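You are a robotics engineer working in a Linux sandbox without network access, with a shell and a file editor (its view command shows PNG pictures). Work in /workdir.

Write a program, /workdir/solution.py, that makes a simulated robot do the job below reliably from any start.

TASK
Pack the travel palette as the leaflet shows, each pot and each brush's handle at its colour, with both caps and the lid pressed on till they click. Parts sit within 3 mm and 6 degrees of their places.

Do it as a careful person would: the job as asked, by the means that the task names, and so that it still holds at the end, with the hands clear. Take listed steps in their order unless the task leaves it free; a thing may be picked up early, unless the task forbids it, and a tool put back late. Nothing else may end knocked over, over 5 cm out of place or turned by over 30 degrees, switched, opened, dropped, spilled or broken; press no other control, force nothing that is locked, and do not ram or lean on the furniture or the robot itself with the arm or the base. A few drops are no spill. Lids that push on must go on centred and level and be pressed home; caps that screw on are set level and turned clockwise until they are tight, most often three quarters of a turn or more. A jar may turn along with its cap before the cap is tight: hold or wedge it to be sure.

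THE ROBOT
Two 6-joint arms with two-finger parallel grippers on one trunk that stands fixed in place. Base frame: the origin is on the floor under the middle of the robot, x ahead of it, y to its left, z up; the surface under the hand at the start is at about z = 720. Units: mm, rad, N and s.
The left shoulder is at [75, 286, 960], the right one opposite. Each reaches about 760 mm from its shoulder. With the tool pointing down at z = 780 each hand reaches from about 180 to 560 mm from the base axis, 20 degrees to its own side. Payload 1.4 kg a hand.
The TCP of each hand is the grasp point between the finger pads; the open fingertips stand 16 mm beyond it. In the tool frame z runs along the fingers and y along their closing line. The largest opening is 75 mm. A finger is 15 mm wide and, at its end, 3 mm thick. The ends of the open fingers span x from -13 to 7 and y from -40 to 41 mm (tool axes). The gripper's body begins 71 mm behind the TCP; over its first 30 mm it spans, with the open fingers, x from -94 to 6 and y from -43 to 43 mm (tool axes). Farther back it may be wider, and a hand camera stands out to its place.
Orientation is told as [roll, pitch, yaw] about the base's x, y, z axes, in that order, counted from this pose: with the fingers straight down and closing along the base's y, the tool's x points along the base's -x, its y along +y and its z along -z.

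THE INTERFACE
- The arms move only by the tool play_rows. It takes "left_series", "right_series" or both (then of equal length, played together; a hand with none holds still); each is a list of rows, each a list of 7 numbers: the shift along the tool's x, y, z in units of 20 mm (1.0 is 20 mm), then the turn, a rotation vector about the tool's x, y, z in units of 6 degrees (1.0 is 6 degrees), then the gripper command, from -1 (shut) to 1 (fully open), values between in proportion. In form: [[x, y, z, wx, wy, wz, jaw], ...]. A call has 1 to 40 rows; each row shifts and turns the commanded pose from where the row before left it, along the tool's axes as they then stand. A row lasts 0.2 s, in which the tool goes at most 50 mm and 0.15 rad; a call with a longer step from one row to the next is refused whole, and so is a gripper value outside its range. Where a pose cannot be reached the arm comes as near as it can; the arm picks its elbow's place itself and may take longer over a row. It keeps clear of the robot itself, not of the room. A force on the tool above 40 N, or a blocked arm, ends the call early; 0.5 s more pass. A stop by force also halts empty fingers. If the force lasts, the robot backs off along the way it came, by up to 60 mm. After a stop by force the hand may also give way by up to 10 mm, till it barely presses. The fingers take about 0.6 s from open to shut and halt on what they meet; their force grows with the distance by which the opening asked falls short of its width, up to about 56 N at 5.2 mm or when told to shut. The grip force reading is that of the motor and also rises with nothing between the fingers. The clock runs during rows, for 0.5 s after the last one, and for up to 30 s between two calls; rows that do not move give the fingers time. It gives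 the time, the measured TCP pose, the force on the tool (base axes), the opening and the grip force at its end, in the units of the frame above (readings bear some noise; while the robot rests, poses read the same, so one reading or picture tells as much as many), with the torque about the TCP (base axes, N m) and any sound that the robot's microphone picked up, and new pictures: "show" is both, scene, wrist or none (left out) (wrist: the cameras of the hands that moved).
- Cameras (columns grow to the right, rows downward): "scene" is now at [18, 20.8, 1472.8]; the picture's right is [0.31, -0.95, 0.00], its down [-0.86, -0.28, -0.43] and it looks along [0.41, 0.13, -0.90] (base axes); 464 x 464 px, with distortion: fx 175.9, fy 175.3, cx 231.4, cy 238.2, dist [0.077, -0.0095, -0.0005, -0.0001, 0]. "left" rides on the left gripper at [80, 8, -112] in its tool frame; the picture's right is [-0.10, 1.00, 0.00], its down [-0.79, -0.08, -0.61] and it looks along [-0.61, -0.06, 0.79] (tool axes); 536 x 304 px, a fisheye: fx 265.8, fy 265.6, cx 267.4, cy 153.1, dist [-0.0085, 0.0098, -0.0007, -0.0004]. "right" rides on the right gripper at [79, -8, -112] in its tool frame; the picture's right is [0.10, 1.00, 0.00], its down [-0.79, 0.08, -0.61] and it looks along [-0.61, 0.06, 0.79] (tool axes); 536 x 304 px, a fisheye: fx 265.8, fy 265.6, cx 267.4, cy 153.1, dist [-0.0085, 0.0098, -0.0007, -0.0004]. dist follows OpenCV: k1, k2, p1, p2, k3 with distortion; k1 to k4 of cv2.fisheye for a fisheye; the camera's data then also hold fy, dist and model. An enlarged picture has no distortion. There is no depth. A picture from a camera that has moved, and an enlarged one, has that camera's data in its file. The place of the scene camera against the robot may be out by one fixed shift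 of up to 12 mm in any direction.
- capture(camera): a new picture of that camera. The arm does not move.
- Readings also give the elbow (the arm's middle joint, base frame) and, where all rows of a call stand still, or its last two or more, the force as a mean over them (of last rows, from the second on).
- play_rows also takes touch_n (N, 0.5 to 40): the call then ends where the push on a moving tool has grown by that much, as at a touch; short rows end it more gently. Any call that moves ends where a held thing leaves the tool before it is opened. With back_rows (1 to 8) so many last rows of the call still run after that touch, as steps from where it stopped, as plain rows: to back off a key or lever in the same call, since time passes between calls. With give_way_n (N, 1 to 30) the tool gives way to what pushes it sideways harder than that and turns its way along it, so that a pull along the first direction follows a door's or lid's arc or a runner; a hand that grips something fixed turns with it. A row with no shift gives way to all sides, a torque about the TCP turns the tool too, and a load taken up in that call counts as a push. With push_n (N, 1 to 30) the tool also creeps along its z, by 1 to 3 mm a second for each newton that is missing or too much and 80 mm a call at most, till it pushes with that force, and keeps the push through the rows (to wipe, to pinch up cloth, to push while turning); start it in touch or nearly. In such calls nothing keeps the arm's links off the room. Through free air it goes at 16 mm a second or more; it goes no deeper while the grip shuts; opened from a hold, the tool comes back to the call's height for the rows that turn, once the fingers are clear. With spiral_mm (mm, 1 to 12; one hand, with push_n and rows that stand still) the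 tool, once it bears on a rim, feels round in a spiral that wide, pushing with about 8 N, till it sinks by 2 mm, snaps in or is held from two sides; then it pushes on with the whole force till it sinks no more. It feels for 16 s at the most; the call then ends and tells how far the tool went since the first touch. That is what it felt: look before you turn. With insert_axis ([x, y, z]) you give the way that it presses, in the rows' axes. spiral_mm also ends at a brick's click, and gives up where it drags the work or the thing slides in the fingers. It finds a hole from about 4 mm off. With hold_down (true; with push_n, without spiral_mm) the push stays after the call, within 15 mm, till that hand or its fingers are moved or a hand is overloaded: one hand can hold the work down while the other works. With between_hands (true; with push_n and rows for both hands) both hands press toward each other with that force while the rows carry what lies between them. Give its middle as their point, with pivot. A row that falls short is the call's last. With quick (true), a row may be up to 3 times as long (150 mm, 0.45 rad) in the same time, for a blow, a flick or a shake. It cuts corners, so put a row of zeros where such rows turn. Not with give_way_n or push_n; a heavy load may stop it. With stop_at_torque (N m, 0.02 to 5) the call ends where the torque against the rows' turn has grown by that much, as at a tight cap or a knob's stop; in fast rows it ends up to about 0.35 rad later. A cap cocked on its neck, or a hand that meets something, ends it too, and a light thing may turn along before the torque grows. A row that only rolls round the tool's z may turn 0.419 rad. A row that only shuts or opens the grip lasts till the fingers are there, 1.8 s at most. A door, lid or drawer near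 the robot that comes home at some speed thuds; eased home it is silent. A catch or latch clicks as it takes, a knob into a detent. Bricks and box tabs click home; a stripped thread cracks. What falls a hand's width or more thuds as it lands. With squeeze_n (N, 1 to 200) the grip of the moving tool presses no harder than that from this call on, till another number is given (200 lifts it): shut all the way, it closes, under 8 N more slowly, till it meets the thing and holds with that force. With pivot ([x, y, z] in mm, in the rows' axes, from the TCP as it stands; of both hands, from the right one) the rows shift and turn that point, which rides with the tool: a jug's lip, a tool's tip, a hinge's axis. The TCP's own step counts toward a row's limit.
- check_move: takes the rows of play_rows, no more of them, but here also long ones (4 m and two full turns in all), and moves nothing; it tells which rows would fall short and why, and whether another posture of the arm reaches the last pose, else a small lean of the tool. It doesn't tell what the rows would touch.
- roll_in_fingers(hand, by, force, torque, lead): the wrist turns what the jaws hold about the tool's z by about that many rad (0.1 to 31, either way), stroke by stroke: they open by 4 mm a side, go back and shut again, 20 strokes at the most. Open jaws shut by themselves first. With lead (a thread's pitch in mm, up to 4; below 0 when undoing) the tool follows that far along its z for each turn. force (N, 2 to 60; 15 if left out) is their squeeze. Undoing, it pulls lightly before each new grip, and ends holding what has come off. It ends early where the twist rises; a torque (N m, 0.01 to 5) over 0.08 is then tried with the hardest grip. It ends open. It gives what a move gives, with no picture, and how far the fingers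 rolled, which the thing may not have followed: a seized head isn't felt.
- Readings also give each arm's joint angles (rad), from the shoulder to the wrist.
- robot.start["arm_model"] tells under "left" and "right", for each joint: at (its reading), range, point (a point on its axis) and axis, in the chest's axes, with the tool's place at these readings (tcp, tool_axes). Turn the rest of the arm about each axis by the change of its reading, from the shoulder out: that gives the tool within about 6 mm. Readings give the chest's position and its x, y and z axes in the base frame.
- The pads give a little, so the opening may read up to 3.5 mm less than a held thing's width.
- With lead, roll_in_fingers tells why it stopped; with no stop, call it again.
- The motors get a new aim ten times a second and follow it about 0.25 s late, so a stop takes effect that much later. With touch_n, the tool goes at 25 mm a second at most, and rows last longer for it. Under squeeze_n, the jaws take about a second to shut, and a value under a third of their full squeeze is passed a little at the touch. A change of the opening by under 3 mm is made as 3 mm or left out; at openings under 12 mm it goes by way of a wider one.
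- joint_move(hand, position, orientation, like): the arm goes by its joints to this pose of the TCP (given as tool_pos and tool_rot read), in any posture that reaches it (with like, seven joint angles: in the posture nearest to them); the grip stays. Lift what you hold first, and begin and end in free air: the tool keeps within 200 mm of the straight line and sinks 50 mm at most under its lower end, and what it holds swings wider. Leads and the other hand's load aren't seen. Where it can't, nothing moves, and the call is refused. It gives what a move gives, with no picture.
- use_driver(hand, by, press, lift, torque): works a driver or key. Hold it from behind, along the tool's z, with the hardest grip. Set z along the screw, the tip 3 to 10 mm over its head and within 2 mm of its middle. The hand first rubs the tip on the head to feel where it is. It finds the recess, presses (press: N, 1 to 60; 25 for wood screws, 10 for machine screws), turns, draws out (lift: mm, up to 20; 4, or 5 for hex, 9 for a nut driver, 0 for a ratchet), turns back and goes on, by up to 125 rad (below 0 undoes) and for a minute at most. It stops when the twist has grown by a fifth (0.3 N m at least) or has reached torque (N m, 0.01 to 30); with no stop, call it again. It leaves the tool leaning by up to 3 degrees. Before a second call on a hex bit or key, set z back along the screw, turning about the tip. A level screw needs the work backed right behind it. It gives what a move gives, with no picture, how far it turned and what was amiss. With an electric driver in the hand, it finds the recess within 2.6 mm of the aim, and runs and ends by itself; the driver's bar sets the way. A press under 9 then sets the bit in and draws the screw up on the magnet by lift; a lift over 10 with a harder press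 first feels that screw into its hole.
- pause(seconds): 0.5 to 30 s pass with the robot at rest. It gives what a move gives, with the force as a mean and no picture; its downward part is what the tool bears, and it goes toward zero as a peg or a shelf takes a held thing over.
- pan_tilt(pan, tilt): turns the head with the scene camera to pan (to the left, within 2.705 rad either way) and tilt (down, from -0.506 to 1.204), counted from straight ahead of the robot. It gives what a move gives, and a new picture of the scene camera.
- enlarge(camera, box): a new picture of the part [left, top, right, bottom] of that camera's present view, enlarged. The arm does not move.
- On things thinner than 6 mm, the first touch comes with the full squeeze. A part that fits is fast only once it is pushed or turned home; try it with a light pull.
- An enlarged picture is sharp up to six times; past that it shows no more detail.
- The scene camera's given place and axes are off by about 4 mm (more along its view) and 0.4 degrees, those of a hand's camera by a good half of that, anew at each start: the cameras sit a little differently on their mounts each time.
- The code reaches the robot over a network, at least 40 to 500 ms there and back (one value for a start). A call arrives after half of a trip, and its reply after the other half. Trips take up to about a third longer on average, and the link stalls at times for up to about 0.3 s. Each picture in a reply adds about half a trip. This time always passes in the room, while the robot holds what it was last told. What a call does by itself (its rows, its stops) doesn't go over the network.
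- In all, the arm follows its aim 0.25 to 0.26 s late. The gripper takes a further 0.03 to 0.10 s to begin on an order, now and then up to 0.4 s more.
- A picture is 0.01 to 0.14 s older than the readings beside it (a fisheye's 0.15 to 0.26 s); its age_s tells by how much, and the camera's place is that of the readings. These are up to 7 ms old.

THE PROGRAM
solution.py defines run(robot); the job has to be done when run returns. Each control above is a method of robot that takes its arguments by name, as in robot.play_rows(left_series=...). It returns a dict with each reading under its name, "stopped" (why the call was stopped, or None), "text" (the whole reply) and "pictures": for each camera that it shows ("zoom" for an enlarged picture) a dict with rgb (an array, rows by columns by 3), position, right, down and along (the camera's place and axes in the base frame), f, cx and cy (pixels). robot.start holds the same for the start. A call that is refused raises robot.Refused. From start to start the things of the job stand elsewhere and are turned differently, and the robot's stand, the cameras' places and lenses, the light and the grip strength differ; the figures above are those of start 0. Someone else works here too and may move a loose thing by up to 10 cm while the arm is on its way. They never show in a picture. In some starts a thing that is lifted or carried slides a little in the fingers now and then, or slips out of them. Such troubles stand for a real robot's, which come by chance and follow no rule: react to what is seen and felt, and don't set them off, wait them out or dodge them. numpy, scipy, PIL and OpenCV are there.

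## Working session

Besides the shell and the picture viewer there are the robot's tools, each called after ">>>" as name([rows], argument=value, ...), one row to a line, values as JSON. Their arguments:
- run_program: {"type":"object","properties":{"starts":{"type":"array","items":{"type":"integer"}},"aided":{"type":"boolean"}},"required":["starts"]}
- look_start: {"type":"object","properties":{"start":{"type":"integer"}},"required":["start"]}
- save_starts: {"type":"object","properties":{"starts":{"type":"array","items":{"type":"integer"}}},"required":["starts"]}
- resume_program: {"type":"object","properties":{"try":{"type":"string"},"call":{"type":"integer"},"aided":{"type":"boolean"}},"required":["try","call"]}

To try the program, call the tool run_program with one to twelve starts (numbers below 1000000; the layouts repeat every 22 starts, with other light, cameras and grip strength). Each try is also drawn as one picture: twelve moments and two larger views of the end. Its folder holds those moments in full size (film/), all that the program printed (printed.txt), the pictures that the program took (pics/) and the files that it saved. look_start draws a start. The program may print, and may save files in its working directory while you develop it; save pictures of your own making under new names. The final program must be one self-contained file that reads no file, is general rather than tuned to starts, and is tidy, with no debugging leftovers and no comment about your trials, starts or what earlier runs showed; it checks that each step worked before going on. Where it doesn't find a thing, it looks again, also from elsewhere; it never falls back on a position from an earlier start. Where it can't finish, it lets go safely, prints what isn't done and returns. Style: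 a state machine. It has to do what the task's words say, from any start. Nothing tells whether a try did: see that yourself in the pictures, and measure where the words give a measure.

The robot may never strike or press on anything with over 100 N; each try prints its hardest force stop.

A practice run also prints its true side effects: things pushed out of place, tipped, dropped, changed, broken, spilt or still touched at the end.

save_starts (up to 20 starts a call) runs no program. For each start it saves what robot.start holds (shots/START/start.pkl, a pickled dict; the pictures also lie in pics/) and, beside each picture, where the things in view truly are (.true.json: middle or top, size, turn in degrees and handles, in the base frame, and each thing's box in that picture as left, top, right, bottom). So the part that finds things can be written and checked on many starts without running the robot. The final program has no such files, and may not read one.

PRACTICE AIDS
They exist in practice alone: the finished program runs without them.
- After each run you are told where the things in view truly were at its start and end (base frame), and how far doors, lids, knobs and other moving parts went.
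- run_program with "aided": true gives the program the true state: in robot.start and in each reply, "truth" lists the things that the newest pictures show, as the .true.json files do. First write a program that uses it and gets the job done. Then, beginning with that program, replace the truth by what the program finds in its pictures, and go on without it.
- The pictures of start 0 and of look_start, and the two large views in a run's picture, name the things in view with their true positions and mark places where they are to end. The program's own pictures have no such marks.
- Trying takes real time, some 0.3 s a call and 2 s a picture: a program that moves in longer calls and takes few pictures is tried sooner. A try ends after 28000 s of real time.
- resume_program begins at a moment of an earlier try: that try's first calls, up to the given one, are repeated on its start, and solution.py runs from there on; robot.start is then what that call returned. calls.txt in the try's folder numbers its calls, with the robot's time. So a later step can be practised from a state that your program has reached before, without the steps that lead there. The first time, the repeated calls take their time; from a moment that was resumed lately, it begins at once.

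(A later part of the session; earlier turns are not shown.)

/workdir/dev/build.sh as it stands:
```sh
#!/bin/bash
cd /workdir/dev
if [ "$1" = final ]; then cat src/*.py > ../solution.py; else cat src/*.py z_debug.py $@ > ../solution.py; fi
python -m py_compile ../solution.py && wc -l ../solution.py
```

```bash
cd /workdir/dev; cat src/g_plan.py src/f_arm.py
```

```text
# ---------------------------------------------------------------- planning

WIDTH = {"pot": 34.3, "cap": 34.6, "brush": 9.2, "lid": 13.3}
SQUEEZE = {"pot": 25, "cap": 25, "brush": 20, "lid": 45}
PLACING_LEAN = {"pot": 28 * DEG, "cap": 18 * DEG, "brush": 30 * DEG, "lid": 15 * DEG}
STEP_COST, NO_WAY, HOVER = 3.0, 1e3, 45.0


def opening_to_take(part):
    return WIDTH[part.kind] + (15 if part.kind != "lid" else 26)


def opening_to_leave(part):
    return WIDTH[part.kind] + (7 if part.kind != "brush" else 5)


def grips(part, raised):
    """Poses of the tool in the part's frame; a brush that is raised on ribs can be taken deeper."""
    def grip(R, point, depth):
        return Pose(point - R[:, 2] * depth, R)

    def over(tip_z, pitch, depth):
        """Takes an upright thing about its axis, the lowest of the fingertips at tip_z."""
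        lift = (16 - depth) * np.cos(pitch) + 5.5 * abs(np.sin(pitch))
        return grip(tool_axes(0, pitch), Z * (tip_z + lift), depth)
    pitches = np.radians(np.arange(-30, 53, 5))
    if part.kind == "cap":
        from_above = [over(2.5 - CAP_HALF, pitch * DEG, 11) for pitch in range(-65, 61, 5)]
        return from_above + [Pose(R=FLIP) @ grip for grip in from_above if part.pose.axis[2] < 0.5]
    if part.kind == "lid":
        return [over(2.5 - HANDLE_HALF[2], pitch, 9) for pitch in pitches]
    if part.kind == "brush":
        depth = 11 if raised else 14
        return [grip(swing(X, Z) @ tool_axes(yaw, pitch), Z * station, depth)
                for yaw in (0, np.pi) for pitch in pitches for station in (-20, -5)]
    upright = [over(15.5 - POT_HALF, pitch, 4 if pitch < 38 * DEG else 8) for pitch in pitches]
    lying = [grip(tool_axes(0, side * pitch * DEG), Z * 3, 7) for side in (1, -1) for pitch in range(55, 141, 5)]
    by_ends = [grip(turn(Y * side * np.pi / 2) @ tool_axes(yaw * DEG, pitch * DEG), Z * part.shape.z[[0, -1]].mean(), 10)
               for side in (1, -1) for yaw in (90, -90) for pitch in (-15, 0, 15, 25, 33, 40, 47)]
    return upright + lying + by_ends


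def alike(part, pose):
    """All poses that put the part in the same place."""
    if part.kind == "brush":
        return [pose]
    if part.kind == "lid":
        return [pose, pose @ Pose(R=turn(Z * np.pi))]
    if abs(pose.axis[2]) < 0.5:
        across = unit(np.cross(Z, pose.axis))
        return [Pose(pose.p, np.c_[np.cross(y, pose.axis), y, pose.axis]) for y in (across, -across)]
    return [Pose(pose.p, swing(Z, pose.axis) @ turn(Z * spin)) for spin in np.radians(np.arange(0, 360, 12))]


def aligned(part, pose, like):
    """Of the poses that put the part in the same place, the one that is turned most like another."""
    if part.kind == "lid":
        return min(alike(part, pose), key=lambda other: norm((other - like)[3:]))
    return Pose(pose.p, swing(like.axis, pose.axis) @ like.R)


def between_pads(part, pose):
    """A part's pose in the tool's frame once the closing pads have centred and squared it."""
    if part.kind == "lid":
        across = pose.R[:, 1] * np.sign(pose.R[1, 1])
    elif abs(pose.axis[1]) > 0.7:
        return pose
    else:
        across = unit(Y - pose.axis * pose.axis[1])
    return Pose(pose.p * [1, 0, 1], swing(across, Y) @ pose.R)


@dataclass
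class Move:
    """One pick and place: the part's poses before and after, and the tool's pose in the part's frame."""
    arm: Arm
    grip: Pose
    source: Pose
    place: Pose
    final: bool
    opening: float
    rough: bool = False


class Planner:
    """Finds the cheapest chain of moves that takes a part to its place."""

    def __init__(self, arms, ground, part, shunned):
        self.arms, self.ground, self.part, self.shunned = arms, ground, part, shunned
        self.grips = grips(part, part.pose.p[2] - ground.under(part.pose([0, 0, -12]), 10) > 9)

    def costs(self, arm, p, R, opening):
        """What it costs to have the tool at these poses: for reach, lean and want of room."""
        cost = np.full(len(p), NO_WAY)
        index = np.flatnonzero((R[:, 2, 2] < -0.62) & (norm((p - 240 * R[:, :, 2] - arm.links.points[0])[:, :2], axis=1) < 590))
        points = p[index, None] + arm.outline(opening) @ R[index].transpose(0, 2, 1)
        room = {margin: (points[..., 2] - self.ground.under(points, margin)).min(1) for margin in (1, 3, 6, 10)}
        crowding = 2.5 * (room[3] < 1) + 0.8 * (room[6] < 1) + 0.3 * (room[10] < 1)
        index, crowding = index[room[1] > 0.5], crowding[room[1] > 0.5]
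        if len(index):
            p, R = p[index], R[index]
            q, possible = arm.postures(p + HOVER * Z, R)
            low = arm.links.solve(p - arm.lasting_errors(q)[:, :3], arm.links.chain(q)[1], q, rounds=3)[0]
            shelf = np.minimum(arm.links.shelf_room(q), arm.links.shelf_room(low))
            slack = np.minimum(arm.links.slack(q), arm.links.slack(low))
            lean = np.arccos(np.clip(-R[:, 2, 2], -1, 1))
            total = (crowding + (lean / (28 * DEG)) ** 2 + 0.3 * (R[:, 2, 0] > 0.05) + 0.25 * q[:, 5] ** 2
                     + 10 * np.clip(0.95 - q[:, 2], 0, 1) ** 2 + 12 * np.clip(0.3 - slack, 0, 1) ** 2
                     + 3 * np.clip(1 - shelf / 35, 0, 1))
            for other, pose in self.shunned:
                similar = (norm(p - pose.p, axis=1) < 25) & (np.sum(R * pose.R, axis=(1, 2)) > 2.9)
                total += 4 * (similar & (other is arm))
            cost[index] = np.where(possible & (slack > 0.05) & (shelf > 8), total, NO_WAY)
        return cost

    def table(self, arm, poses, opening, extra=0.0):
        """For each grip, the cheapest of these poses of the part: costs and poses."""
        R, p = np.array([pose.R for pose in poses])[:, None], np.array([pose.p for pose in poses])[:, None]
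        tool_p = p + apply(R, np.array([grip.p for grip in self.grips]))
        tool_R = R @ np.array([grip.R for grip in self.grips])
        cost = self.costs(arm, tool_p.reshape(-1, 3), tool_R.reshape(-1, 3, 3), opening).reshape(len(poses), -1)
        cost += np.reshape(extra, (-1, 1))
        return cost.min(0), [poses[i] for i in cost.argmin(0)]

    def spots(self, count):
        """Free, flat spots on the board that are near to both arms."""
        grid = np.array(list(itertools.product(np.arange(-139, 140, 20), np.arange(-410, 200, 10), [0])), float)
        points = self.ground.board(grid)
        points = points[self.ground.under(points, 24) < BOARD_Z + 1]
        reach = np.max([norm((points - arm.links.points[0])[:, :2], axis=1) for arm in self.arms], axis=0)
        chosen = []
        for point in points[np.argsort(reach + 60 * (self.ground.under(points, 55) > BOARD_Z + LIP + 2))]:
            if len(chosen) < count and all(norm(point - other) > 45 for other in chosen):
                chosen.append(point)
        return chosen

    def set_on(self, spot, R):
        return Pose(spot - Z * (self.part.shape.hull @ R[2]).min(), R)

    def stations(self, count, source):
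        """Resting places on the way: the poses there, and (pose, cost) for each way to set the part down."""
        stations, toppled = [], source.axis[2] < 0.5
        for spot in self.spots(count):
            upright = alike(self.part, self.set_on(spot, np.eye(3)))
            leans = (0, -8, 8, -16, 16) if toppled else (0, -12, 12, -24, 24) if leaning(source) else (0,)
            stations.append((upright, [(self.set_on(spot, pose.R @ turn(Y * lean * DEG)), (lean / 10) ** 2)
                                       for pose in upright for lean in leans]))
            for heading in np.radians(np.arange(0, 360, 30)) if toppled else ():
                lying = alike(self.part, self.set_on(spot, turn(Z * heading) @ swing(Z, X)))
                leans = (0,) if source.axis[2] > -0.5 else (0, -10, 10)
                stations.append((lying, [(self.set_on(spot, pose.R @ turn(Y * lean * DEG)), (lean / 10) ** 2)
                                         for pose in lying for lean in leans]))
        return stations

    def first_move(self, goal, opening, spots=0, rough=False):
        """The first move of the cheapest chain by way of so many spots, and the chain's cost."""
        part = self.part
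        goals = alike(part, goal)
        if part.kind == "brush":
            goals = [aligned(part, goal, part.pose)]
        sources = alike(part, Pose(part.pose.p) if rough else part.pose)
        stations = [(sources, []), *self.stations(spots, sources[0]), ([], [(pose, 0) for pose in goals])]
        steepness = np.array([angle_between((goals[0] @ grip).axis, -Z) for grip in self.grips]) / PLACING_LEAN[part.kind]
        best, first = np.full((len(stations),) * 2, NO_WAY), {}
        for arm in self.arms:
            leave = {i: self.table(arm, poses, opening_to_take(part) if i else opening)
                     for i, (poses, _) in enumerate(stations) if poses}
            arrive = {j: self.table(arm, [way[0] for way in ways], opening_to_leave(part), [way[1] for way in ways])
                      for j, (_, ways) in enumerate(stations) if ways}
            for i, j in itertools.product(leave, arrive):
                final = j == len(stations) - 1
                total = leave[i][0] + arrive[j][0] + STEP_COST
                total += final * (np.minimum(steepness, 3) ** 4 + (i == 0) * (12 * leaning(part.pose) + NO_WAY * rough))
                k = total.argmin()
                if total[k] < best[i, j]:
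                    best[i, j] = total[k]
                    first[i, j] = Move(arm, self.grips[k], leave[i][1][k], arrive[j][1][k], final, opening, rough)
        rest = np.r_[np.full(len(stations) - 1, NO_WAY), 0]
        for _ in range(4):
            rest = np.minimum(rest, (best + rest).min(1))
        j = 1 + (best[0] + rest)[1:].argmin()
        return (first[0, j], rest[0]) if rest[0] < NO_WAY else (None, NO_WAY)

    def plan(self, goal):
        """The next move toward a goal, or None.

        Where there is no other way the fingers open less, or graze, or take a pot about its middle however it lies.
        """
        narrow = opening_to_leave(self.part)
        for opening in (opening_to_take(self.part), narrow, narrow - 5):
            move, cost = self.first_move(goal, opening)
            for spots in () if self.part.slim else (2, 6):
                if cost > 2 * STEP_COST + (0.5 if spots == 2 else 14):
                    move, cost = self.first_move(goal, opening, spots)
            if move:
                move.opening = max(opening, narrow)
                return move
        moves = (self.first_move(goal, opening, 6, rough=True)[0] for opening in (60, 54, 48) if self.part.kind == "pot")
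        return next(filter(None, moves), None)


# ---------------------------------------------------------------- the arms

class Trouble(Exception):
    """A step didn't go as planned."""


# A finger in the tool's frame, from its tip back: z, far side x, thickness. Its near side is straight.
FINGER = np.array([(16, -5, 2.2), (12, -8, 2.6), (8, -11.9, 3.3), (4, -15.5, 4.0), (0, -18.7, 4.75),
                   (-6, -22.5, 5.8), (-12, -26.5, 6.8), (-25, -45, 12.15), (-40, -70, 18.6),
                   (-54, -94, 24.1), (-66, -94, 27)])
FINGER_NEAR, FULL_OPENING = 5.8, 75.0
GRIPPER_BODY = (-94, 7, -62, 62, -100, -60)
# Links' masses (kg) for the gravity term of the error model: upper arm, forearm, wrist, roll, gripper.
MASSES = (1.4, 1.0, 0.45, 0.4, 0.7)
# The joints' stiffness (N mm / rad), and by how much each trails its command for friction.
STIFFNESS = np.array([80e3, 80e3, 80e3, 10e3, 10e3, 10e3])
FRICTION = np.array([1.2, 5.5, 1.5, 2.2, 1.8, 1.5]) * 1e-3
# The shelf that the arms stand on, and balls (x, y, z, radius) about the hand that must keep off it;
# the last three lie on the camera's line of sight.
SHELF = np.array([-100, 163, -435, 435, 829, 855])
HAND_BALLS = np.array([(0, 0, 0, 38), (80, 8, -112, 20), (80, -8, -112, 20), (-40, 0, -130, 50), (0, 0, -170, 50)]
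                      + [(x, y, -85, 34) for x in (0, -60) for y in (45, -45)]
                      + [(x, 0, 44 - 2 * x, -6.5) for x in (50, 60, 70)])
CLEARANCE = 22.0
# Parts of a hand camera's picture that show the fingers and what lies under the camera.
CLOSE, WIDE = (124, 0, 412, 180), (80, 0, 456, 180)


def finger_slices(opening, side):
    return np.array([[(x, side * (opening / 2 + y), z) for x in (far, FINGER_NEAR) for y in (0, thick)]
                     for z, far, thick in FINGER])


def finger_outline(opening):
    """The fingers' edges as their own camera sees them against the background."""
    edges = []
    for side in (1, -1):
        slices = finger_slices(opening, side)
        edges += [segment(a, b, 3) for a, b in zip(slices[1:9, 3], slices[2:10, 3])]
        edges += [segment(a, b, 3) for a, b in zip(slices[2:6, 0], slices[3:7, 0])]
    points, tangents = joined(edges)
    return lambda pose, eye: (pose(points), tangents @ pose.R.T)


def apply(matrices, vectors):
    return np.einsum("...ij,...j->...i", matrices, vectors)


def skew(v):
    return np.cross(np.eye(3), v[..., None, :])


class Linkage:
    """An arm's nominal kinematics, for many postures at once."""
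    JOINTS = [0, 1, 3, 4, 5, 6]

    def __init__(self, start, hand):
        model, chest = start["arm_model"][hand], np.array(start["chest position"])
        self.at, self.limits, points, axes = (np.array(model[key])[self.JOINTS] for key in ("at", "range", "point", "axis"))
        self.points, self.axes = points + chest, unit(axes)
        u, _, v = np.linalg.svd(np.array(model["tool_axes"]).T)
        self.tool = Pose(np.array(model["tcp"]) + chest, u @ v)

    def chain(self, q):
        """The tool's positions and rotations, and the joints' points and axes."""
        R, shift, points, axes = np.tile(np.eye(3), (len(q), 1, 1)), np.zeros((len(q), 3)), [], []
        for point, axis, angle in zip(self.points, self.axes, (q - self.at).T):
            points.append(R @ point + shift)
            axes.append(R @ axis)
            cross, angle = skew(axis), angle[:, None, None]
            R = R @ (np.eye(3) + np.sin(angle) * cross + (1 - np.cos(angle)) * (cross @ cross))
            shift = points[-1] - R @ point
        return R @ self.tool.p + shift, R @ self.tool.R, np.stack(points, 1), np.stack(axes, 1)

    def pose(self, q):
        p, R, _, _ = self.chain(q[None])
        return Pose(p[0], R[0])

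    def shelf_room(self, q):
        p, R, _, _ = self.chain(q)
        centres = p[:, None] + HAND_BALLS[:, :3] @ R.transpose(0, 2, 1)
        outside = np.maximum(SHELF[0::2] - centres, centres - SHELF[1::2]).clip(0)
        return (norm(outside, axis=2) - HAND_BALLS[:, 3]).min(1)

    def slack(self, q):
        """How far each posture is from a joint's end, a stretched elbow or a shoulder that leans back."""
        return np.c_[q - self.limits[:, 0], self.limits[:, 1] - q, q[:, 2] - 0.33, q[:, 1] + 0.33].min(1)

    @staticmethod
    def jacobian(p, points, axes):
        return np.concatenate([np.cross(axes, p[:, None] - points), axes], 2).transpose(0, 2, 1)

    def first_guess(self, p, R):
        def heading(v):
            return np.arctan2(v[..., 1], v[..., 0])
        q = np.tile([0, 0.7, 1.3, 1.3, self.at[4], 0], (len(p), 1))
        swung = heading(p - 200 * R[:, :, 2] - self.points[0]) - heading(self.points[3] - self.points[0])
        q[:, 0] = self.at[0] + swung * np.sign(self.axes[0, 2])
        rolled = heading(R[:, :, 1]) - heading(self.tool.R[:, 1]) - swung
        q[:, 5] = self.at[5] + rolled * np.sign(self.axes[5, 2])
        q[:, [0, 5]] = (q[:, [0, 5]] + np.pi) % (2 * np.pi) - np.pi
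        return q

    def solve(self, p, R, q=None, rounds=12):
        """Joint angles for tool poses, and by how much they miss."""
        q = self.first_guess(p, R) if q is None else q
        weight = np.r_[1, 1, 1, 200, 200, 200]
        for _ in range(rounds):
            reached, rotation, points, axes = self.chain(q)
            miss = np.c_[p - reached, turn_of(R @ rotation.transpose(0, 2, 1))] * weight
            if np.abs(miss).max() < 0.02:
                break
            J = self.jacobian(reached, points, axes) * weight[:, None]
            Jt = J.transpose(0, 2, 1)
            step = np.linalg.solve(Jt @ J + 30 * np.eye(6), Jt @ miss[..., None])[..., 0]
            q = np.clip(q + step / np.maximum(1, np.abs(step).max(1, keepdims=True) / 0.4), *self.limits.T)
        return q, norm(miss, axis=1)

    def error_terms(self, q, lash):
        """How the tool's true pose differs from its reading for one unit of each error of the arm."""
        p, R, points, axes = self.chain(q)
        J = self.jacobian(p, points, axes)
        centres = np.stack([points[:, 1:3].mean(1), points[:, 2:4].mean(1), points[:, 4], points[:, 5],
                            p - R @ [40, 0, 90]], 1)
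        moments = np.cross(centres[:, None] - points[:, :, None], -9.81e-3 * Z) * np.triu(np.ones((6, 5)), -1)[..., None]
        load = np.einsum("njmk,m,njk->nj", moments, MASSES, axes)[:, None]
        rigid = np.zeros((len(q), 6, 14))
        rigid[:, :, :6] = np.eye(6)
        rigid[:, :3, 3:6] = -skew(p - points[:, 0])
        rigid[:, 3:, 6:9] = rigid[:, :3, 9:12] = R
        rigid[:, :3, 12:] = unit(np.diff(points[:, 1:4], axis=1)).transpose(0, 2, 1)
        ripples = [J * wave(2 * q[:, None]) for wave in (np.sin, np.cos)]
        return np.concatenate([J, J, J * load, J * np.tanh(load / 0.05), J * lash, *ripples, rigid], 2)


# Deviations of those errors: passing ones, joint offsets, sag, play under load, play on reversal,
# ripple, the base's shift and tilt, the hand's turn and shift on the wrist, and the links' lengths.
PASSING = np.array([0.0025, 0.002, 0.003, 0.003, 0.002, 0.005])
ERROR_SPREAD = np.r_[PASSING, [0.035] * 6, 0, 0.003, 0.006, 0.02, 0.02, 0, 0, 0, 0, 0.01, 0.003, 0,
                     0.003, 0.0015, 0.0015, 0.0015, 0.002, 0.005, [0.003] * 12,
                     [7] * 3, [0.008] * 3, [0.004] * 3, [1.5] * 3, 2, 2]


class Arm:
    """Moves one arm to true poses in the world, by way of a learnt model of its errors."""

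    def __init__(self, robot, hand):
        self.robot, self.hand = robot, hand
        self.side = 1 if hand == "left" else -1
        self.links = Linkage(robot.start, hand)
        self.errors, self.doubt = np.zeros(len(ERROR_SPREAD)), np.diag(ERROR_SPREAD ** 2)
        self.q, self.lash = self.links.at, np.zeros(6)
        self.read(robot.start)
        self.wish, self.drag, self.command, self.jaw = self.q, np.zeros(6), self.reading, 1.0
        self.mount = self.given_mount = self.reading.inv @ camera_pose(robot.start["pictures"][hand])
        self.balance, self.calibrated = np.ones(3), False
        self.least_opening, self.clicked, self.journeys = None, False, 1

    # ---- where the tool is

    def read(self, reply):
        self.opening, self.push = reply[self.hand + "_opening"], reply[self.hand + "_contact_force"][2]
        self.take_joints(np.array(reply[self.hand + "_joint angles"])[Linkage.JOINTS])

    def take_joints(self, q):
        keep = np.ones(len(self.errors))
        keep[:6] = np.exp(-(np.abs(q - self.q) + 0.3 * norm(q - self.q) + 0.002) / 0.15)
        self.errors = self.errors * keep
        self.doubt *= np.outer(keep, keep)
        self.doubt[:6, :6] += np.diag(PASSING ** 2 * (1 - keep[:6] ** 2))
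        self.lash, self.q = self.lash_at(q), q
        self.reading, self.terms = self.links.pose(q), self.links.error_terms(q[None], self.lash)[0]

    def lash_at(self, q):
        return np.clip(self.lash + (q - self.q) / 0.006, -1, 1)

    @property
    def tool(self):
        return self.reading.nudged(self.terms @ self.errors)

    @property
    def camera(self):
        return self.tool @ self.mount

    def learn(self, seen, true, information, leeway):
        """Updates the error model: a thing was seen at one pose and is, within a leeway, at another."""
        weight = np.linalg.solve(np.eye(6) + information @ np.diag(np.square(leeway)), information)
        lever = np.eye(6)
        lever[:3, 3:] = -skew(seen.p - self.tool.p)
        H, in_hand, before = lever @ self.terms, self.tool.inv @ seen, self.errors
        gain = self.doubt @ H.T @ np.linalg.solve(np.eye(6) + weight @ H @ self.doubt @ H.T, weight)
        for _ in range(3):
            self.errors = before + gain @ ((true - self.tool @ in_hand) + H @ (self.errors - before))
        self.doubt = self.doubt - gain @ H @ self.doubt
        self.doubt = (self.doubt + self.doubt.T) / 2

    def lasting_errors(self, q):
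        return self.links.error_terms(q, np.zeros(6))[:, :, 6:] @ self.errors[6:]

    def postures(self, p, R):
        """Joint angles that truly bring the tool to these poses, and whether the arm can take them."""
        q, _ = self.links.solve(p, R, rounds=7)
        error = self.lasting_errors(q)
        q, miss = self.links.solve(p - error[:, :3], turn(-error[:, 3:]) @ R, q, rounds=7)
        return q, (miss < 1) & (self.links.slack(q) > 0.03) & (self.links.shelf_room(q) > 6)

    def posture_near(self, pose):
        """Joint angles for a pose or, if need be, for one that is farther in or out or more upright."""
        outward = unit((pose.p - self.links.points[0]) * [1, 1, 0])
        righting = turn_of(swing(pose.axis, 0.2 * outward - Z))
        changes = itertools.product(range(-120, 121, 5), (0, 0.1, 0.25, 0.5, 1))
        shifts, shares = np.array(sorted(changes, key=lambda change: abs(change[0]) + 150 * change[1])).T
        q, possible = self.postures(pose.p + np.outer(shifts, outward), turn(np.outer(shares, righting)) @ pose.R)
        if not possible.any():
            raise Trouble("the %s arm can't get there" % self.hand)
        return q[possible.argmax()]

    def joints_for(self, pose):
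        """What the joints will read when the tool is truly at a pose nearby."""
        q = self.q
        for _ in range(4):
            errors = self.errors.copy()
            errors[:6] *= np.exp(-np.abs(q - self.q) / 0.15)
            reading = pose.nudged(-self.links.error_terms(q[None], self.lash_at(q))[0] @ errors)
            q = (q + 3 * self.links.solve(reading.p[None], reading.R[None], q[None])[0][0]) / 4
        return q

    # ---- moving

    def play(self, wishes, **options):
        """Plays one row for each set of joint angles, leading each joint by its friction."""
        rows, before = [], (self.wish, self.drag, self.command)
        for wish in wishes:
            self.drag = np.clip(self.drag + (wish - self.wish) / 0.0015, -1, 1)
            command = self.links.pose(wish + self.drag * FRICTION)
            step, self.wish, self.command = self.command.inv @ command, wish, command
            rows.append([float(v) for v in (*step.p / 20, *turn_of(step.R) / (6 * DEG), self.jaw)])
        try:
            reply = self.robot.play_rows(**{self.hand + "_series": rows}, **options)
        except self.robot.Refused as refusal:
            self.wish, self.drag, self.command = before
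            raise Trouble("a move of the %s arm was refused: %s" % (self.hand, refusal))
        self.read(reply)
        self.clicked |= any(word in str(reply.get("heard")) for word in ("snap", "click"))
        fault = reply["stopped"] or next((line for line in reply["text"].splitlines() if "out of reach" in line), None)
        if fault:
            self.drag, self.journeys = np.zeros(6), 0
            self.reckon(1)
        if self.least_opening and self.opening < self.least_opening:
            self.least_opening = None
            raise Trouble("the part slipped out of the %s hand" % self.hand)
        if fault:
            raise Trouble("the %s arm was held up: %s" % (self.hand, fault))

    def follow(self, *legs):
        """Commands legs (joint angles, mm a row) that are straight in the joints, with a rest after each."""
        wishes, last = [], self.wish
        for wish, pace in legs:
            wish = np.clip(wish, self.links.limits[:, 0] + 0.02, self.links.limits[:, 1] - 0.02)
            p, R, _, _ = self.links.chain(np.linspace(last, wish, 9))
            turns = norm(turn_of(R[1:] @ R[:-1].transpose(0, 2, 1)), axis=1)
            count = max(8 * norm(np.diff(p, axis=0), axis=1).max() / pace, 8 * turns.max() / 0.11,
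                        np.abs(wish - last).max() / 0.13)
            wishes += [*np.linspace(last, wish, int(count) + 2)[1:], wish]
            last = wish
        for first in range(0, len(wishes), 40):
            self.play(wishes[first:first + 40])

    def travel(self, pose, ground, load=np.zeros((0, 3)), height=0.0):
        """Rises over all that is in the way, goes across and comes down at a pose; load is in the tool's frame."""
        start, points = self.tool, np.vstack([self.outline(FULL_OPENING), load])
        for _ in range(10):
            ends = [self.posture_near(end.shifted(Z * max(height - end.p[2], 0))) for end in (start, pose)]
            q = np.linspace(*ends, 50)
            (p, R, _, _), error = self.links.chain(q), self.lasting_errors(q)
            p, R = p + error[:, :3], turn(error[:, 3:]) @ R
            swept = p[:, None] + points @ R.transpose(0, 2, 1)
            lack = (ground.under(swept, 15) - swept[..., 2]).max(1) + CLEARANCE
            lack = np.maximum(lack, 15 * (self.links.shelf_room(q) < 5))
            if lack.max() < 1:
                break
            height = max(height, p[lack.argmax(), 2]) + lack.max() + 1
        else:
            raise Trouble("the %s arm has no free way" % self.hand)
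        legs = [(ends[1], 35)] + [(self.posture_near(pose), 18)] * bool(height > pose.p[2])
        if height > start.p[2]:
            legs[:0] = [(self.joints_for(start.shifted(Z * min(height - start.p[2], 20))), 12), (ends[0], 20)]
        self.follow(*legs)
        self.journeys += 1
        self.reckon(1 / self.journeys)

    def reckon(self, share):
        """Rows only add to the robot's command, so where that stands is averaged from where the arm comes to rest."""
        self.wish = self.wish + share * (self.q - self.wish)
        self.command = self.links.pose(self.wish + self.drag * FRICTION)

    def step(self, pose, pace=6):
        """Goes to a true pose nearby, making up for what the joints have fallen short so far."""
        short = norm((self.links.pose(self.wish) - self.reading) * [1, 1, 1, 200, 200, 200])
        self.follow((self.joints_for(pose) + (self.wish - self.q) / max(short / 9, 1), pace))

    def settle(self, pose, tolerance, tries=3):
        for _ in range(tries):
            self.step(pose)
            miss = pose - self.tool
            if norm(miss[:2]) < tolerance and abs(miss[2]) < 2 and norm(miss[3:]) < 0.012 * tolerance:
                break

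    def lower(self, height):
        """Lowers the tool straight down till it is at a height or bears on something; gives the gap that is left."""
        start, lead, free_push, sunk = self.tool, self.wish - self.q, max(self.push, 0), 0.0
        while self.tool.p[2] - height > 0.7:
            sunk += min(self.tool.p[2] - height, 3.5)
            self.follow((self.joints_for(start.shifted(-Z * sunk)) + lead, 4))
            if sunk - (start.p[2] - self.tool.p[2]) > 8 or self.push > free_push + 4.5:
                break
        return self.tool.p[2] - height

    def press(self):
        """Pushes straight down ever harder till something clicks; tells whether it did."""
        for force in (10, 16, 22, 28, 33):
            if not self.clicked:
                p, _, points, axes = self.links.chain(self.q[None])
                self.follow((self.q - self.links.jacobian(p, points, axes)[0, 2] * force / STIFFNESS, 7))
        return self.clicked

    def relax(self):
        """Takes the push off the tool without moving it."""
        self.follow((self.q + np.clip(self.wish - self.q, -FRICTION, FRICTION), 15))

    def set_opening(self, opening, **options):
        self.jaw, self.least_opening = float(np.clip(2 * opening / FULL_OPENING - 1, -1, 1)), None
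        self.play([self.wish] * 2, **options)

    # ---- seeing

    def look(self, box):
        """A view from the hand's camera, with the hand itself masked."""
        picture = self.robot.enlarge(camera=self.hand, box=list(box))["pictures"]["zoom"]
        reading = camera_pose(picture) @ self.given_mount.inv
        self.take_joints(self.links.solve(reading.p[None], reading.R[None], self.q[None])[0][0])
        view = View(picture, self.camera, self.balance)
        view.cover(view.free, self.tool(corners_of(GRIPPER_BODY)), 6)
        for side in (1, -1):
            slices = self.tool(finger_slices(self.opening, side))
            for pair in zip(slices, slices[1:]):
                view.cover(view.free, np.vstack(pair), 5 if self.calibrated else 14)
        return view

    def find_fingers(self, view):
        """Corrects the camera's place on its mount by where the open fingers show in a view."""
        outline = finger_outline(self.opening)
        start = slide_edges(view, outline, self.tool, 20, view.whole)
        fit = fit_edges(view, outline, start, spread(3, 0.002), (6, 4, 2, 2), view.whole, self.tool)
        shift = self.tool.inv(fit.pose.p)
        if fit.support < 0.75 or norm(shift) > 16:
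            return False
        self.mount = self.mount.shifted(-shift)
        view.pose = self.camera
        return True

    def outline(self, opening):
        """Points of the hand that may touch something, in the tool's frame."""
        points = []
        for side in (1, -1):
            slices = finger_slices(opening, side)
            share = np.linspace(0, len(slices) - 1, 17)
            points += [np.stack([np.interp(share, np.arange(len(slices)), slices[:, corner, k]) for k in range(3)], 1)
                       for corner in range(4)]
        points.append(joined(rectangle(*GRIPPER_BODY[:4], GRIPPER_BODY[5], 5))[0])
        points.append(self.mount(corners_of((-17, 17, -17, 17, -24, 4))))
        return np.vstack(points)
```

```bash
cd /workdir/dev; cat z_debug.py keep.sh a9.py a7.py; ./build.sh; ls /workdir/runs | tail -20; df -h /workdir | tail -1
```

```text
# ======== development wrapper
import pickle, time, traceback
np.set_printoptions(precision=1, suppress=True, linewidth=220)
_LOG = []
class _Spy:
    def __init__(s, robot): s._r = robot; s.start = robot.start; s.Refused = robot.Refused; s.n = 0; s.t = 0; s.truth = {}
    def __getattr__(s, name):
        f = getattr(s._r, name)
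        def call(**k):
            s.n += 1
            try: r = f(**k)
            except s.Refused as e:
                _LOG.append((name, k, str(e))); raise
            c = dict(r); c['pictures'] = {a: {**b, 'rgb': int(b['rgb'].sum())} for a, b in (r.get('pictures') or {}).items()}
            _LOG.append((name, k, c)); s.t = r.get('time_s', s.t)
            s.truth.update({t['name']: t for t in r.get('truth') or []})
            odd = {a: b for a, b in r.items() if b and ('sound' in a or 'hear' in a or a == 'stopped')}
            if odd: print('   #%d' % s.n, odd)
            return r
        return call
def _yp(P): return '%d/%d' % (np.degrees(np.arctan2(-P.R[0, 1], P.R[1, 1])), np.degrees(np.arcsin(-P.R[2, 0])))
def _d(v): return np.r_[v[:3], np.degrees(v[3:])]
def _wrap(name, after, cls=None):
    cls = cls or Packer; f = getattr(cls, name)
    def g(self, *a, **k):
        r = f(self, *a, **k); after(self, r, *a); return r
    g.__name__ = name; setattr(cls, name, g)
def _plan(P, r):
    m = P.move
    if m and P.part: print('#%d %.0fs PLAN %s %s %s>%s %s' % (P.robot.n, P.robot.t, P.part.name, m.arm.hand, _yp(m.source @ m.grip), _yp(m.place @ m.grip), 'final' if m.final else m.place.p))
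_wrap('choose', _plan)
_wrap('survey', lambda P, r: print('#%d SURVEY tray' % P.robot.n, P.tray.p, 'lost', [p.name for p in P.parts if p.lost], 'packed', sum(p.packed for p in P.parts)))
_wrap('grasp', lambda P, r: print('  #%d grasp open %.1f' % (P.robot.n, P.arm.opening), 'REPLAN' if P.held is None else _d(P.held - P.move.grip.inv)))
_wrap('inspect', lambda P, r: print('  #%d inspect' % P.robot.n, int(r), 'held', _d(P.held - P.move.grip.inv), 'to go', _d(P.aim() - P.arm.tool), 'misfit %.1f' % P.misfit()))
_wrap('seek', lambda P, r: print('#%d SEEK' % P.robot.n, P.part.name, r.__name__))
_wrap('lift_again', lambda P, r: print('  #%d AGAIN' % P.robot.n, P.part.name))
_wrap('set_tray', lambda P, r, a: print('  #%d TRAY' % P.robot.n, P.tray.p))
def _ver(P, r):
    p = P.part
    if P.move.final: print('  #%d VERIFY %s %s' % (P.robot.n, p.name, 'ok' if p.packed else 'NOT'), _d(p.pose - aligned(p, P.goal(p), p.pose)))
_wrap('verify', _ver)
_FIT = {}
_wrap('sight', lambda P, r, *a: _FIT.update(f=r))
_wrap('anchor', lambda P, r, *a: _FIT.update(a=r))
_tr = Packer.track
def _track(P, *a, **k):
    b = P.part.pose; r = _tr(P, *a, **k); f = _FIT['f']
    print('  #%d track' % P.robot.n, 'A%d' % _FIT['a'], *(('s%.2f c%.2f' % (f.support, f.colour), P.part.pose.p - (b.p if b else 0), 'z%.1f tilt%.0f' % (P.part.pose.p[2], np.degrees(angle_between(P.part.pose.axis, Z)))) if r else ('NONE',)))
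    return r
Packer.track = _track
_l = Arm.lower
def _lower(s, h):
    b = s.tool; aim = PK.aim() if PK.held is not None else b; g = _l(s, h)
    print('  #%d lower from' % s.robot.n, (aim - b)[:2], 'to', _d(aim - s.tool)[[0, 1, 3, 4, 5]], 'gap %.1f F %.1f' % (g, s.push)); return g
Arm.lower = _lower
_pr = Arm.press
def _press(s):
    b = s.tool; r = _pr(s); print('  #%d press' % s.robot.n, r, _d(s.tool - b), 'F %.1f' % s.push); return r
Arm.press = _press
_SNAP = []
def _pp(P): return None if P is None else (P.p.copy(), P.R.copy())
_lk = Arm.look
def _look(s, *a, **k):
    v = _lk(s, *a, **k); P = PK; m = P.move
    _SNAP.append(dict(n=s.robot.n, hand=s.hand, tool=_pp(s.tool), mount=_pp(s.mount), opening=s.opening, balance=s.balance, calibrated=s.calibrated, q=s.q, lash=s.lash, reading=_pp(s.reading),
        errors=s.errors.copy(), doubt=s.doubt.astype('f4'), parts=[(_pp(p.pose), p.packed, p.clicked, p.lost) for p in P.parts], part=P.parts.index(P.part) if P.part else None, held=_pp(P.held), tray=_pp(P.tray), board=_pp(P.board),
        move=m and (_pp(m.grip), _pp(m.source), _pp(m.place), m.final), where=[f.name for f in traceback.extract_stack()[-7:-1] if f.name not in ('g', '_track')], truth={a: dict(b) for a, b in s.robot.truth.items() if 'shirt' not in a}))
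    return v
Arm.look = _look
def _main(P): P.run()
def run(robot):
    import sys, io
    global PK
    spy = _Spy(robot); t0 = time.process_time(); live = 'FAKE' not in globals(); out = sys.stdout
    if live: sys.stdout = io.StringIO()
    try:
        PK = Packer(spy); _main(PK)
        if live: PK.head.look(PK.tray, TRAY_AREA)
    except Exception: print('CRASH', traceback.format_exc())
    print('END calls %d time %.0f cpu %.0f packed %d' % (spy.n, spy.t, time.process_time() - t0, sum(p.packed for p in PK.parts)))
    if live:
        text, sys.stdout = sys.stdout.getvalue(), out
        open('debug.txt', 'w').write(text); pickle.dump(_SNAP, open('snap.pkl', 'wb')); pickle.dump((dict(robot.start), _LOG), open('log.pkl', 'wb'))
        print('\n'.join([l[:110] for l in text.splitlines() if l[:5] in ('Troub', 'CRASH', 'END c', 'Not d') and 'dropped' not in l][-6:]))
def _off(P, p):
    t = P.robot.truth.get('travel palette lid' if p.kind == 'lid' else p.name); T = P.robot.truth.get('palette tray')
    if t is None or T is None or p.pose is None: return None
    return np.r_[P.tray.inv(p.pose.p) - Pose([*T['centre'][:2], 729], turn(Z * (T['yaw'] + 90) * DEG)).inv(np.array(t['centre'], float)) - Z * 16 * (p.kind == 'lid'), np.degrees(angle_between(p.pose.axis, Z)), t['tilt']]
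def _sv(P, r):
    for p in P.parts:
        e = _off(P, p)
        if e is not None and not p.lost and (norm(e[:3]) > 7 or abs(e[3] - e[4]) > 14): print('  OFF', p.name, e)
_wrap('survey', _sv)
#!/bin/bash
mkdir -p /workdir/data
for d in /workdir/runs/*; do b=$(basename $d); if [ -d $d/pics ] && [ ! -d /workdir/data/$b ]; then cp -r $d/pics /workdir/data/$b; fi; done
"""final truth vs goal in the tray's frame (aided runs)"""
from sn import *
np.set_printoptions(precision=1,suppress=True,linewidth=220)
parts=leaflet_parts()
for d in sorted(sum([glob.glob('/workdir/runs/%s_*'%a) for a in sys.argv[1:]],[])):
    st,L=pickle.load(open(d+'/log.pkl','rb')); T={}; T0={t['name']:t for t in st.get('truth',[])}
    for n,k,r in L:
        if not isinstance(r,str):
            for t in r.get('truth') or []: T[t['name']]=t; T0.setdefault(t['name'],t)
    tr=T['palette tray']; F=Pose([*tr['centre'][:2],729],turn(Z*(tr['yaw']+90)*DEG)); out=[];w=0;wt=0
    for p in parts:
        t=T['travel palette lid' if p.kind=='lid' else p.name]; e=F.inv(np.array(t['centre'],float))-p.goal.p
        if p.kind=='brush': out.append('%.0f,%.0f t%.0f'%(e[0],e[1],t['tilt']))
        else: w=max(w,norm(e[:2])); wt=max(wt,t['tilt'])
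    print(d[-12:],'tray moved',np.array(tr['centre'][:2])-T0['palette tray']['centre'][:2],tr['yaw'],'worst other %.1f tilt %.0f |'%(w,wt),' | '.join(out))
print(T['fan blender brush'])
"""Statistics from debug.txt files."""
import re,glob,sys,numpy as np
def vec(s): return np.array([float(x) for x in s.split()])
for f in sorted(glob.glob('/workdir/runs/%s*/debug.txt'%sys.argv[1])):
    last=None; out=[]; name=''; again=[]; mv=0; ev=[]
    for l in open(f):
        if ' PLAN ' in l: name=''.join(w[:2] for w in l.split('PLAN ')[1].split(' left')[0].split(' right')[0].split()); mv+=1
        m=re.search(r'#(\d+) (grasp open \S+|inspect \d held) \[(.*?)\]',l)
        if m:
            v=vec(m[3])
            if 'insp' in m[2] and last is not None and (np.linalg.norm((v-last)[:3])>3 or np.linalg.norm((v-last)[3:])>3) and not (name.endswith('br') and '017' in f): out.append('%s#%s:%.0f,%.0f,%.0fd'%(name,m[1],*(v-last)[[0,2,4]]))
            last=v
        if 'AGAIN' in l: again.append(name+l.split()[0])
        if 'NOT' in l and not (name.endswith('br') and '017' in f) or 'SEEK' in l and not name.endswith('br') or 'REPLAN' in l: ev.append(name+l.split()[0]+l.split()[1][0])
    print(f.split('/')[-2][4:],'mv',mv,'SLID',' '.join(out),'AGAIN',' '.join(again),'EV',' '.join(ev))
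2098 ../solution.py
022_start446
022_start449
022_start450
022_start451
022_start453
022_start454
022_start455
022_start459
023_start462
023_start463
023_start464
023_start465
023_start469
023_start470
023_start471
023_start473
023_start474
023_start476
023_start477
023_start478
/dev/vda        252G   11G   71G  13% /
```

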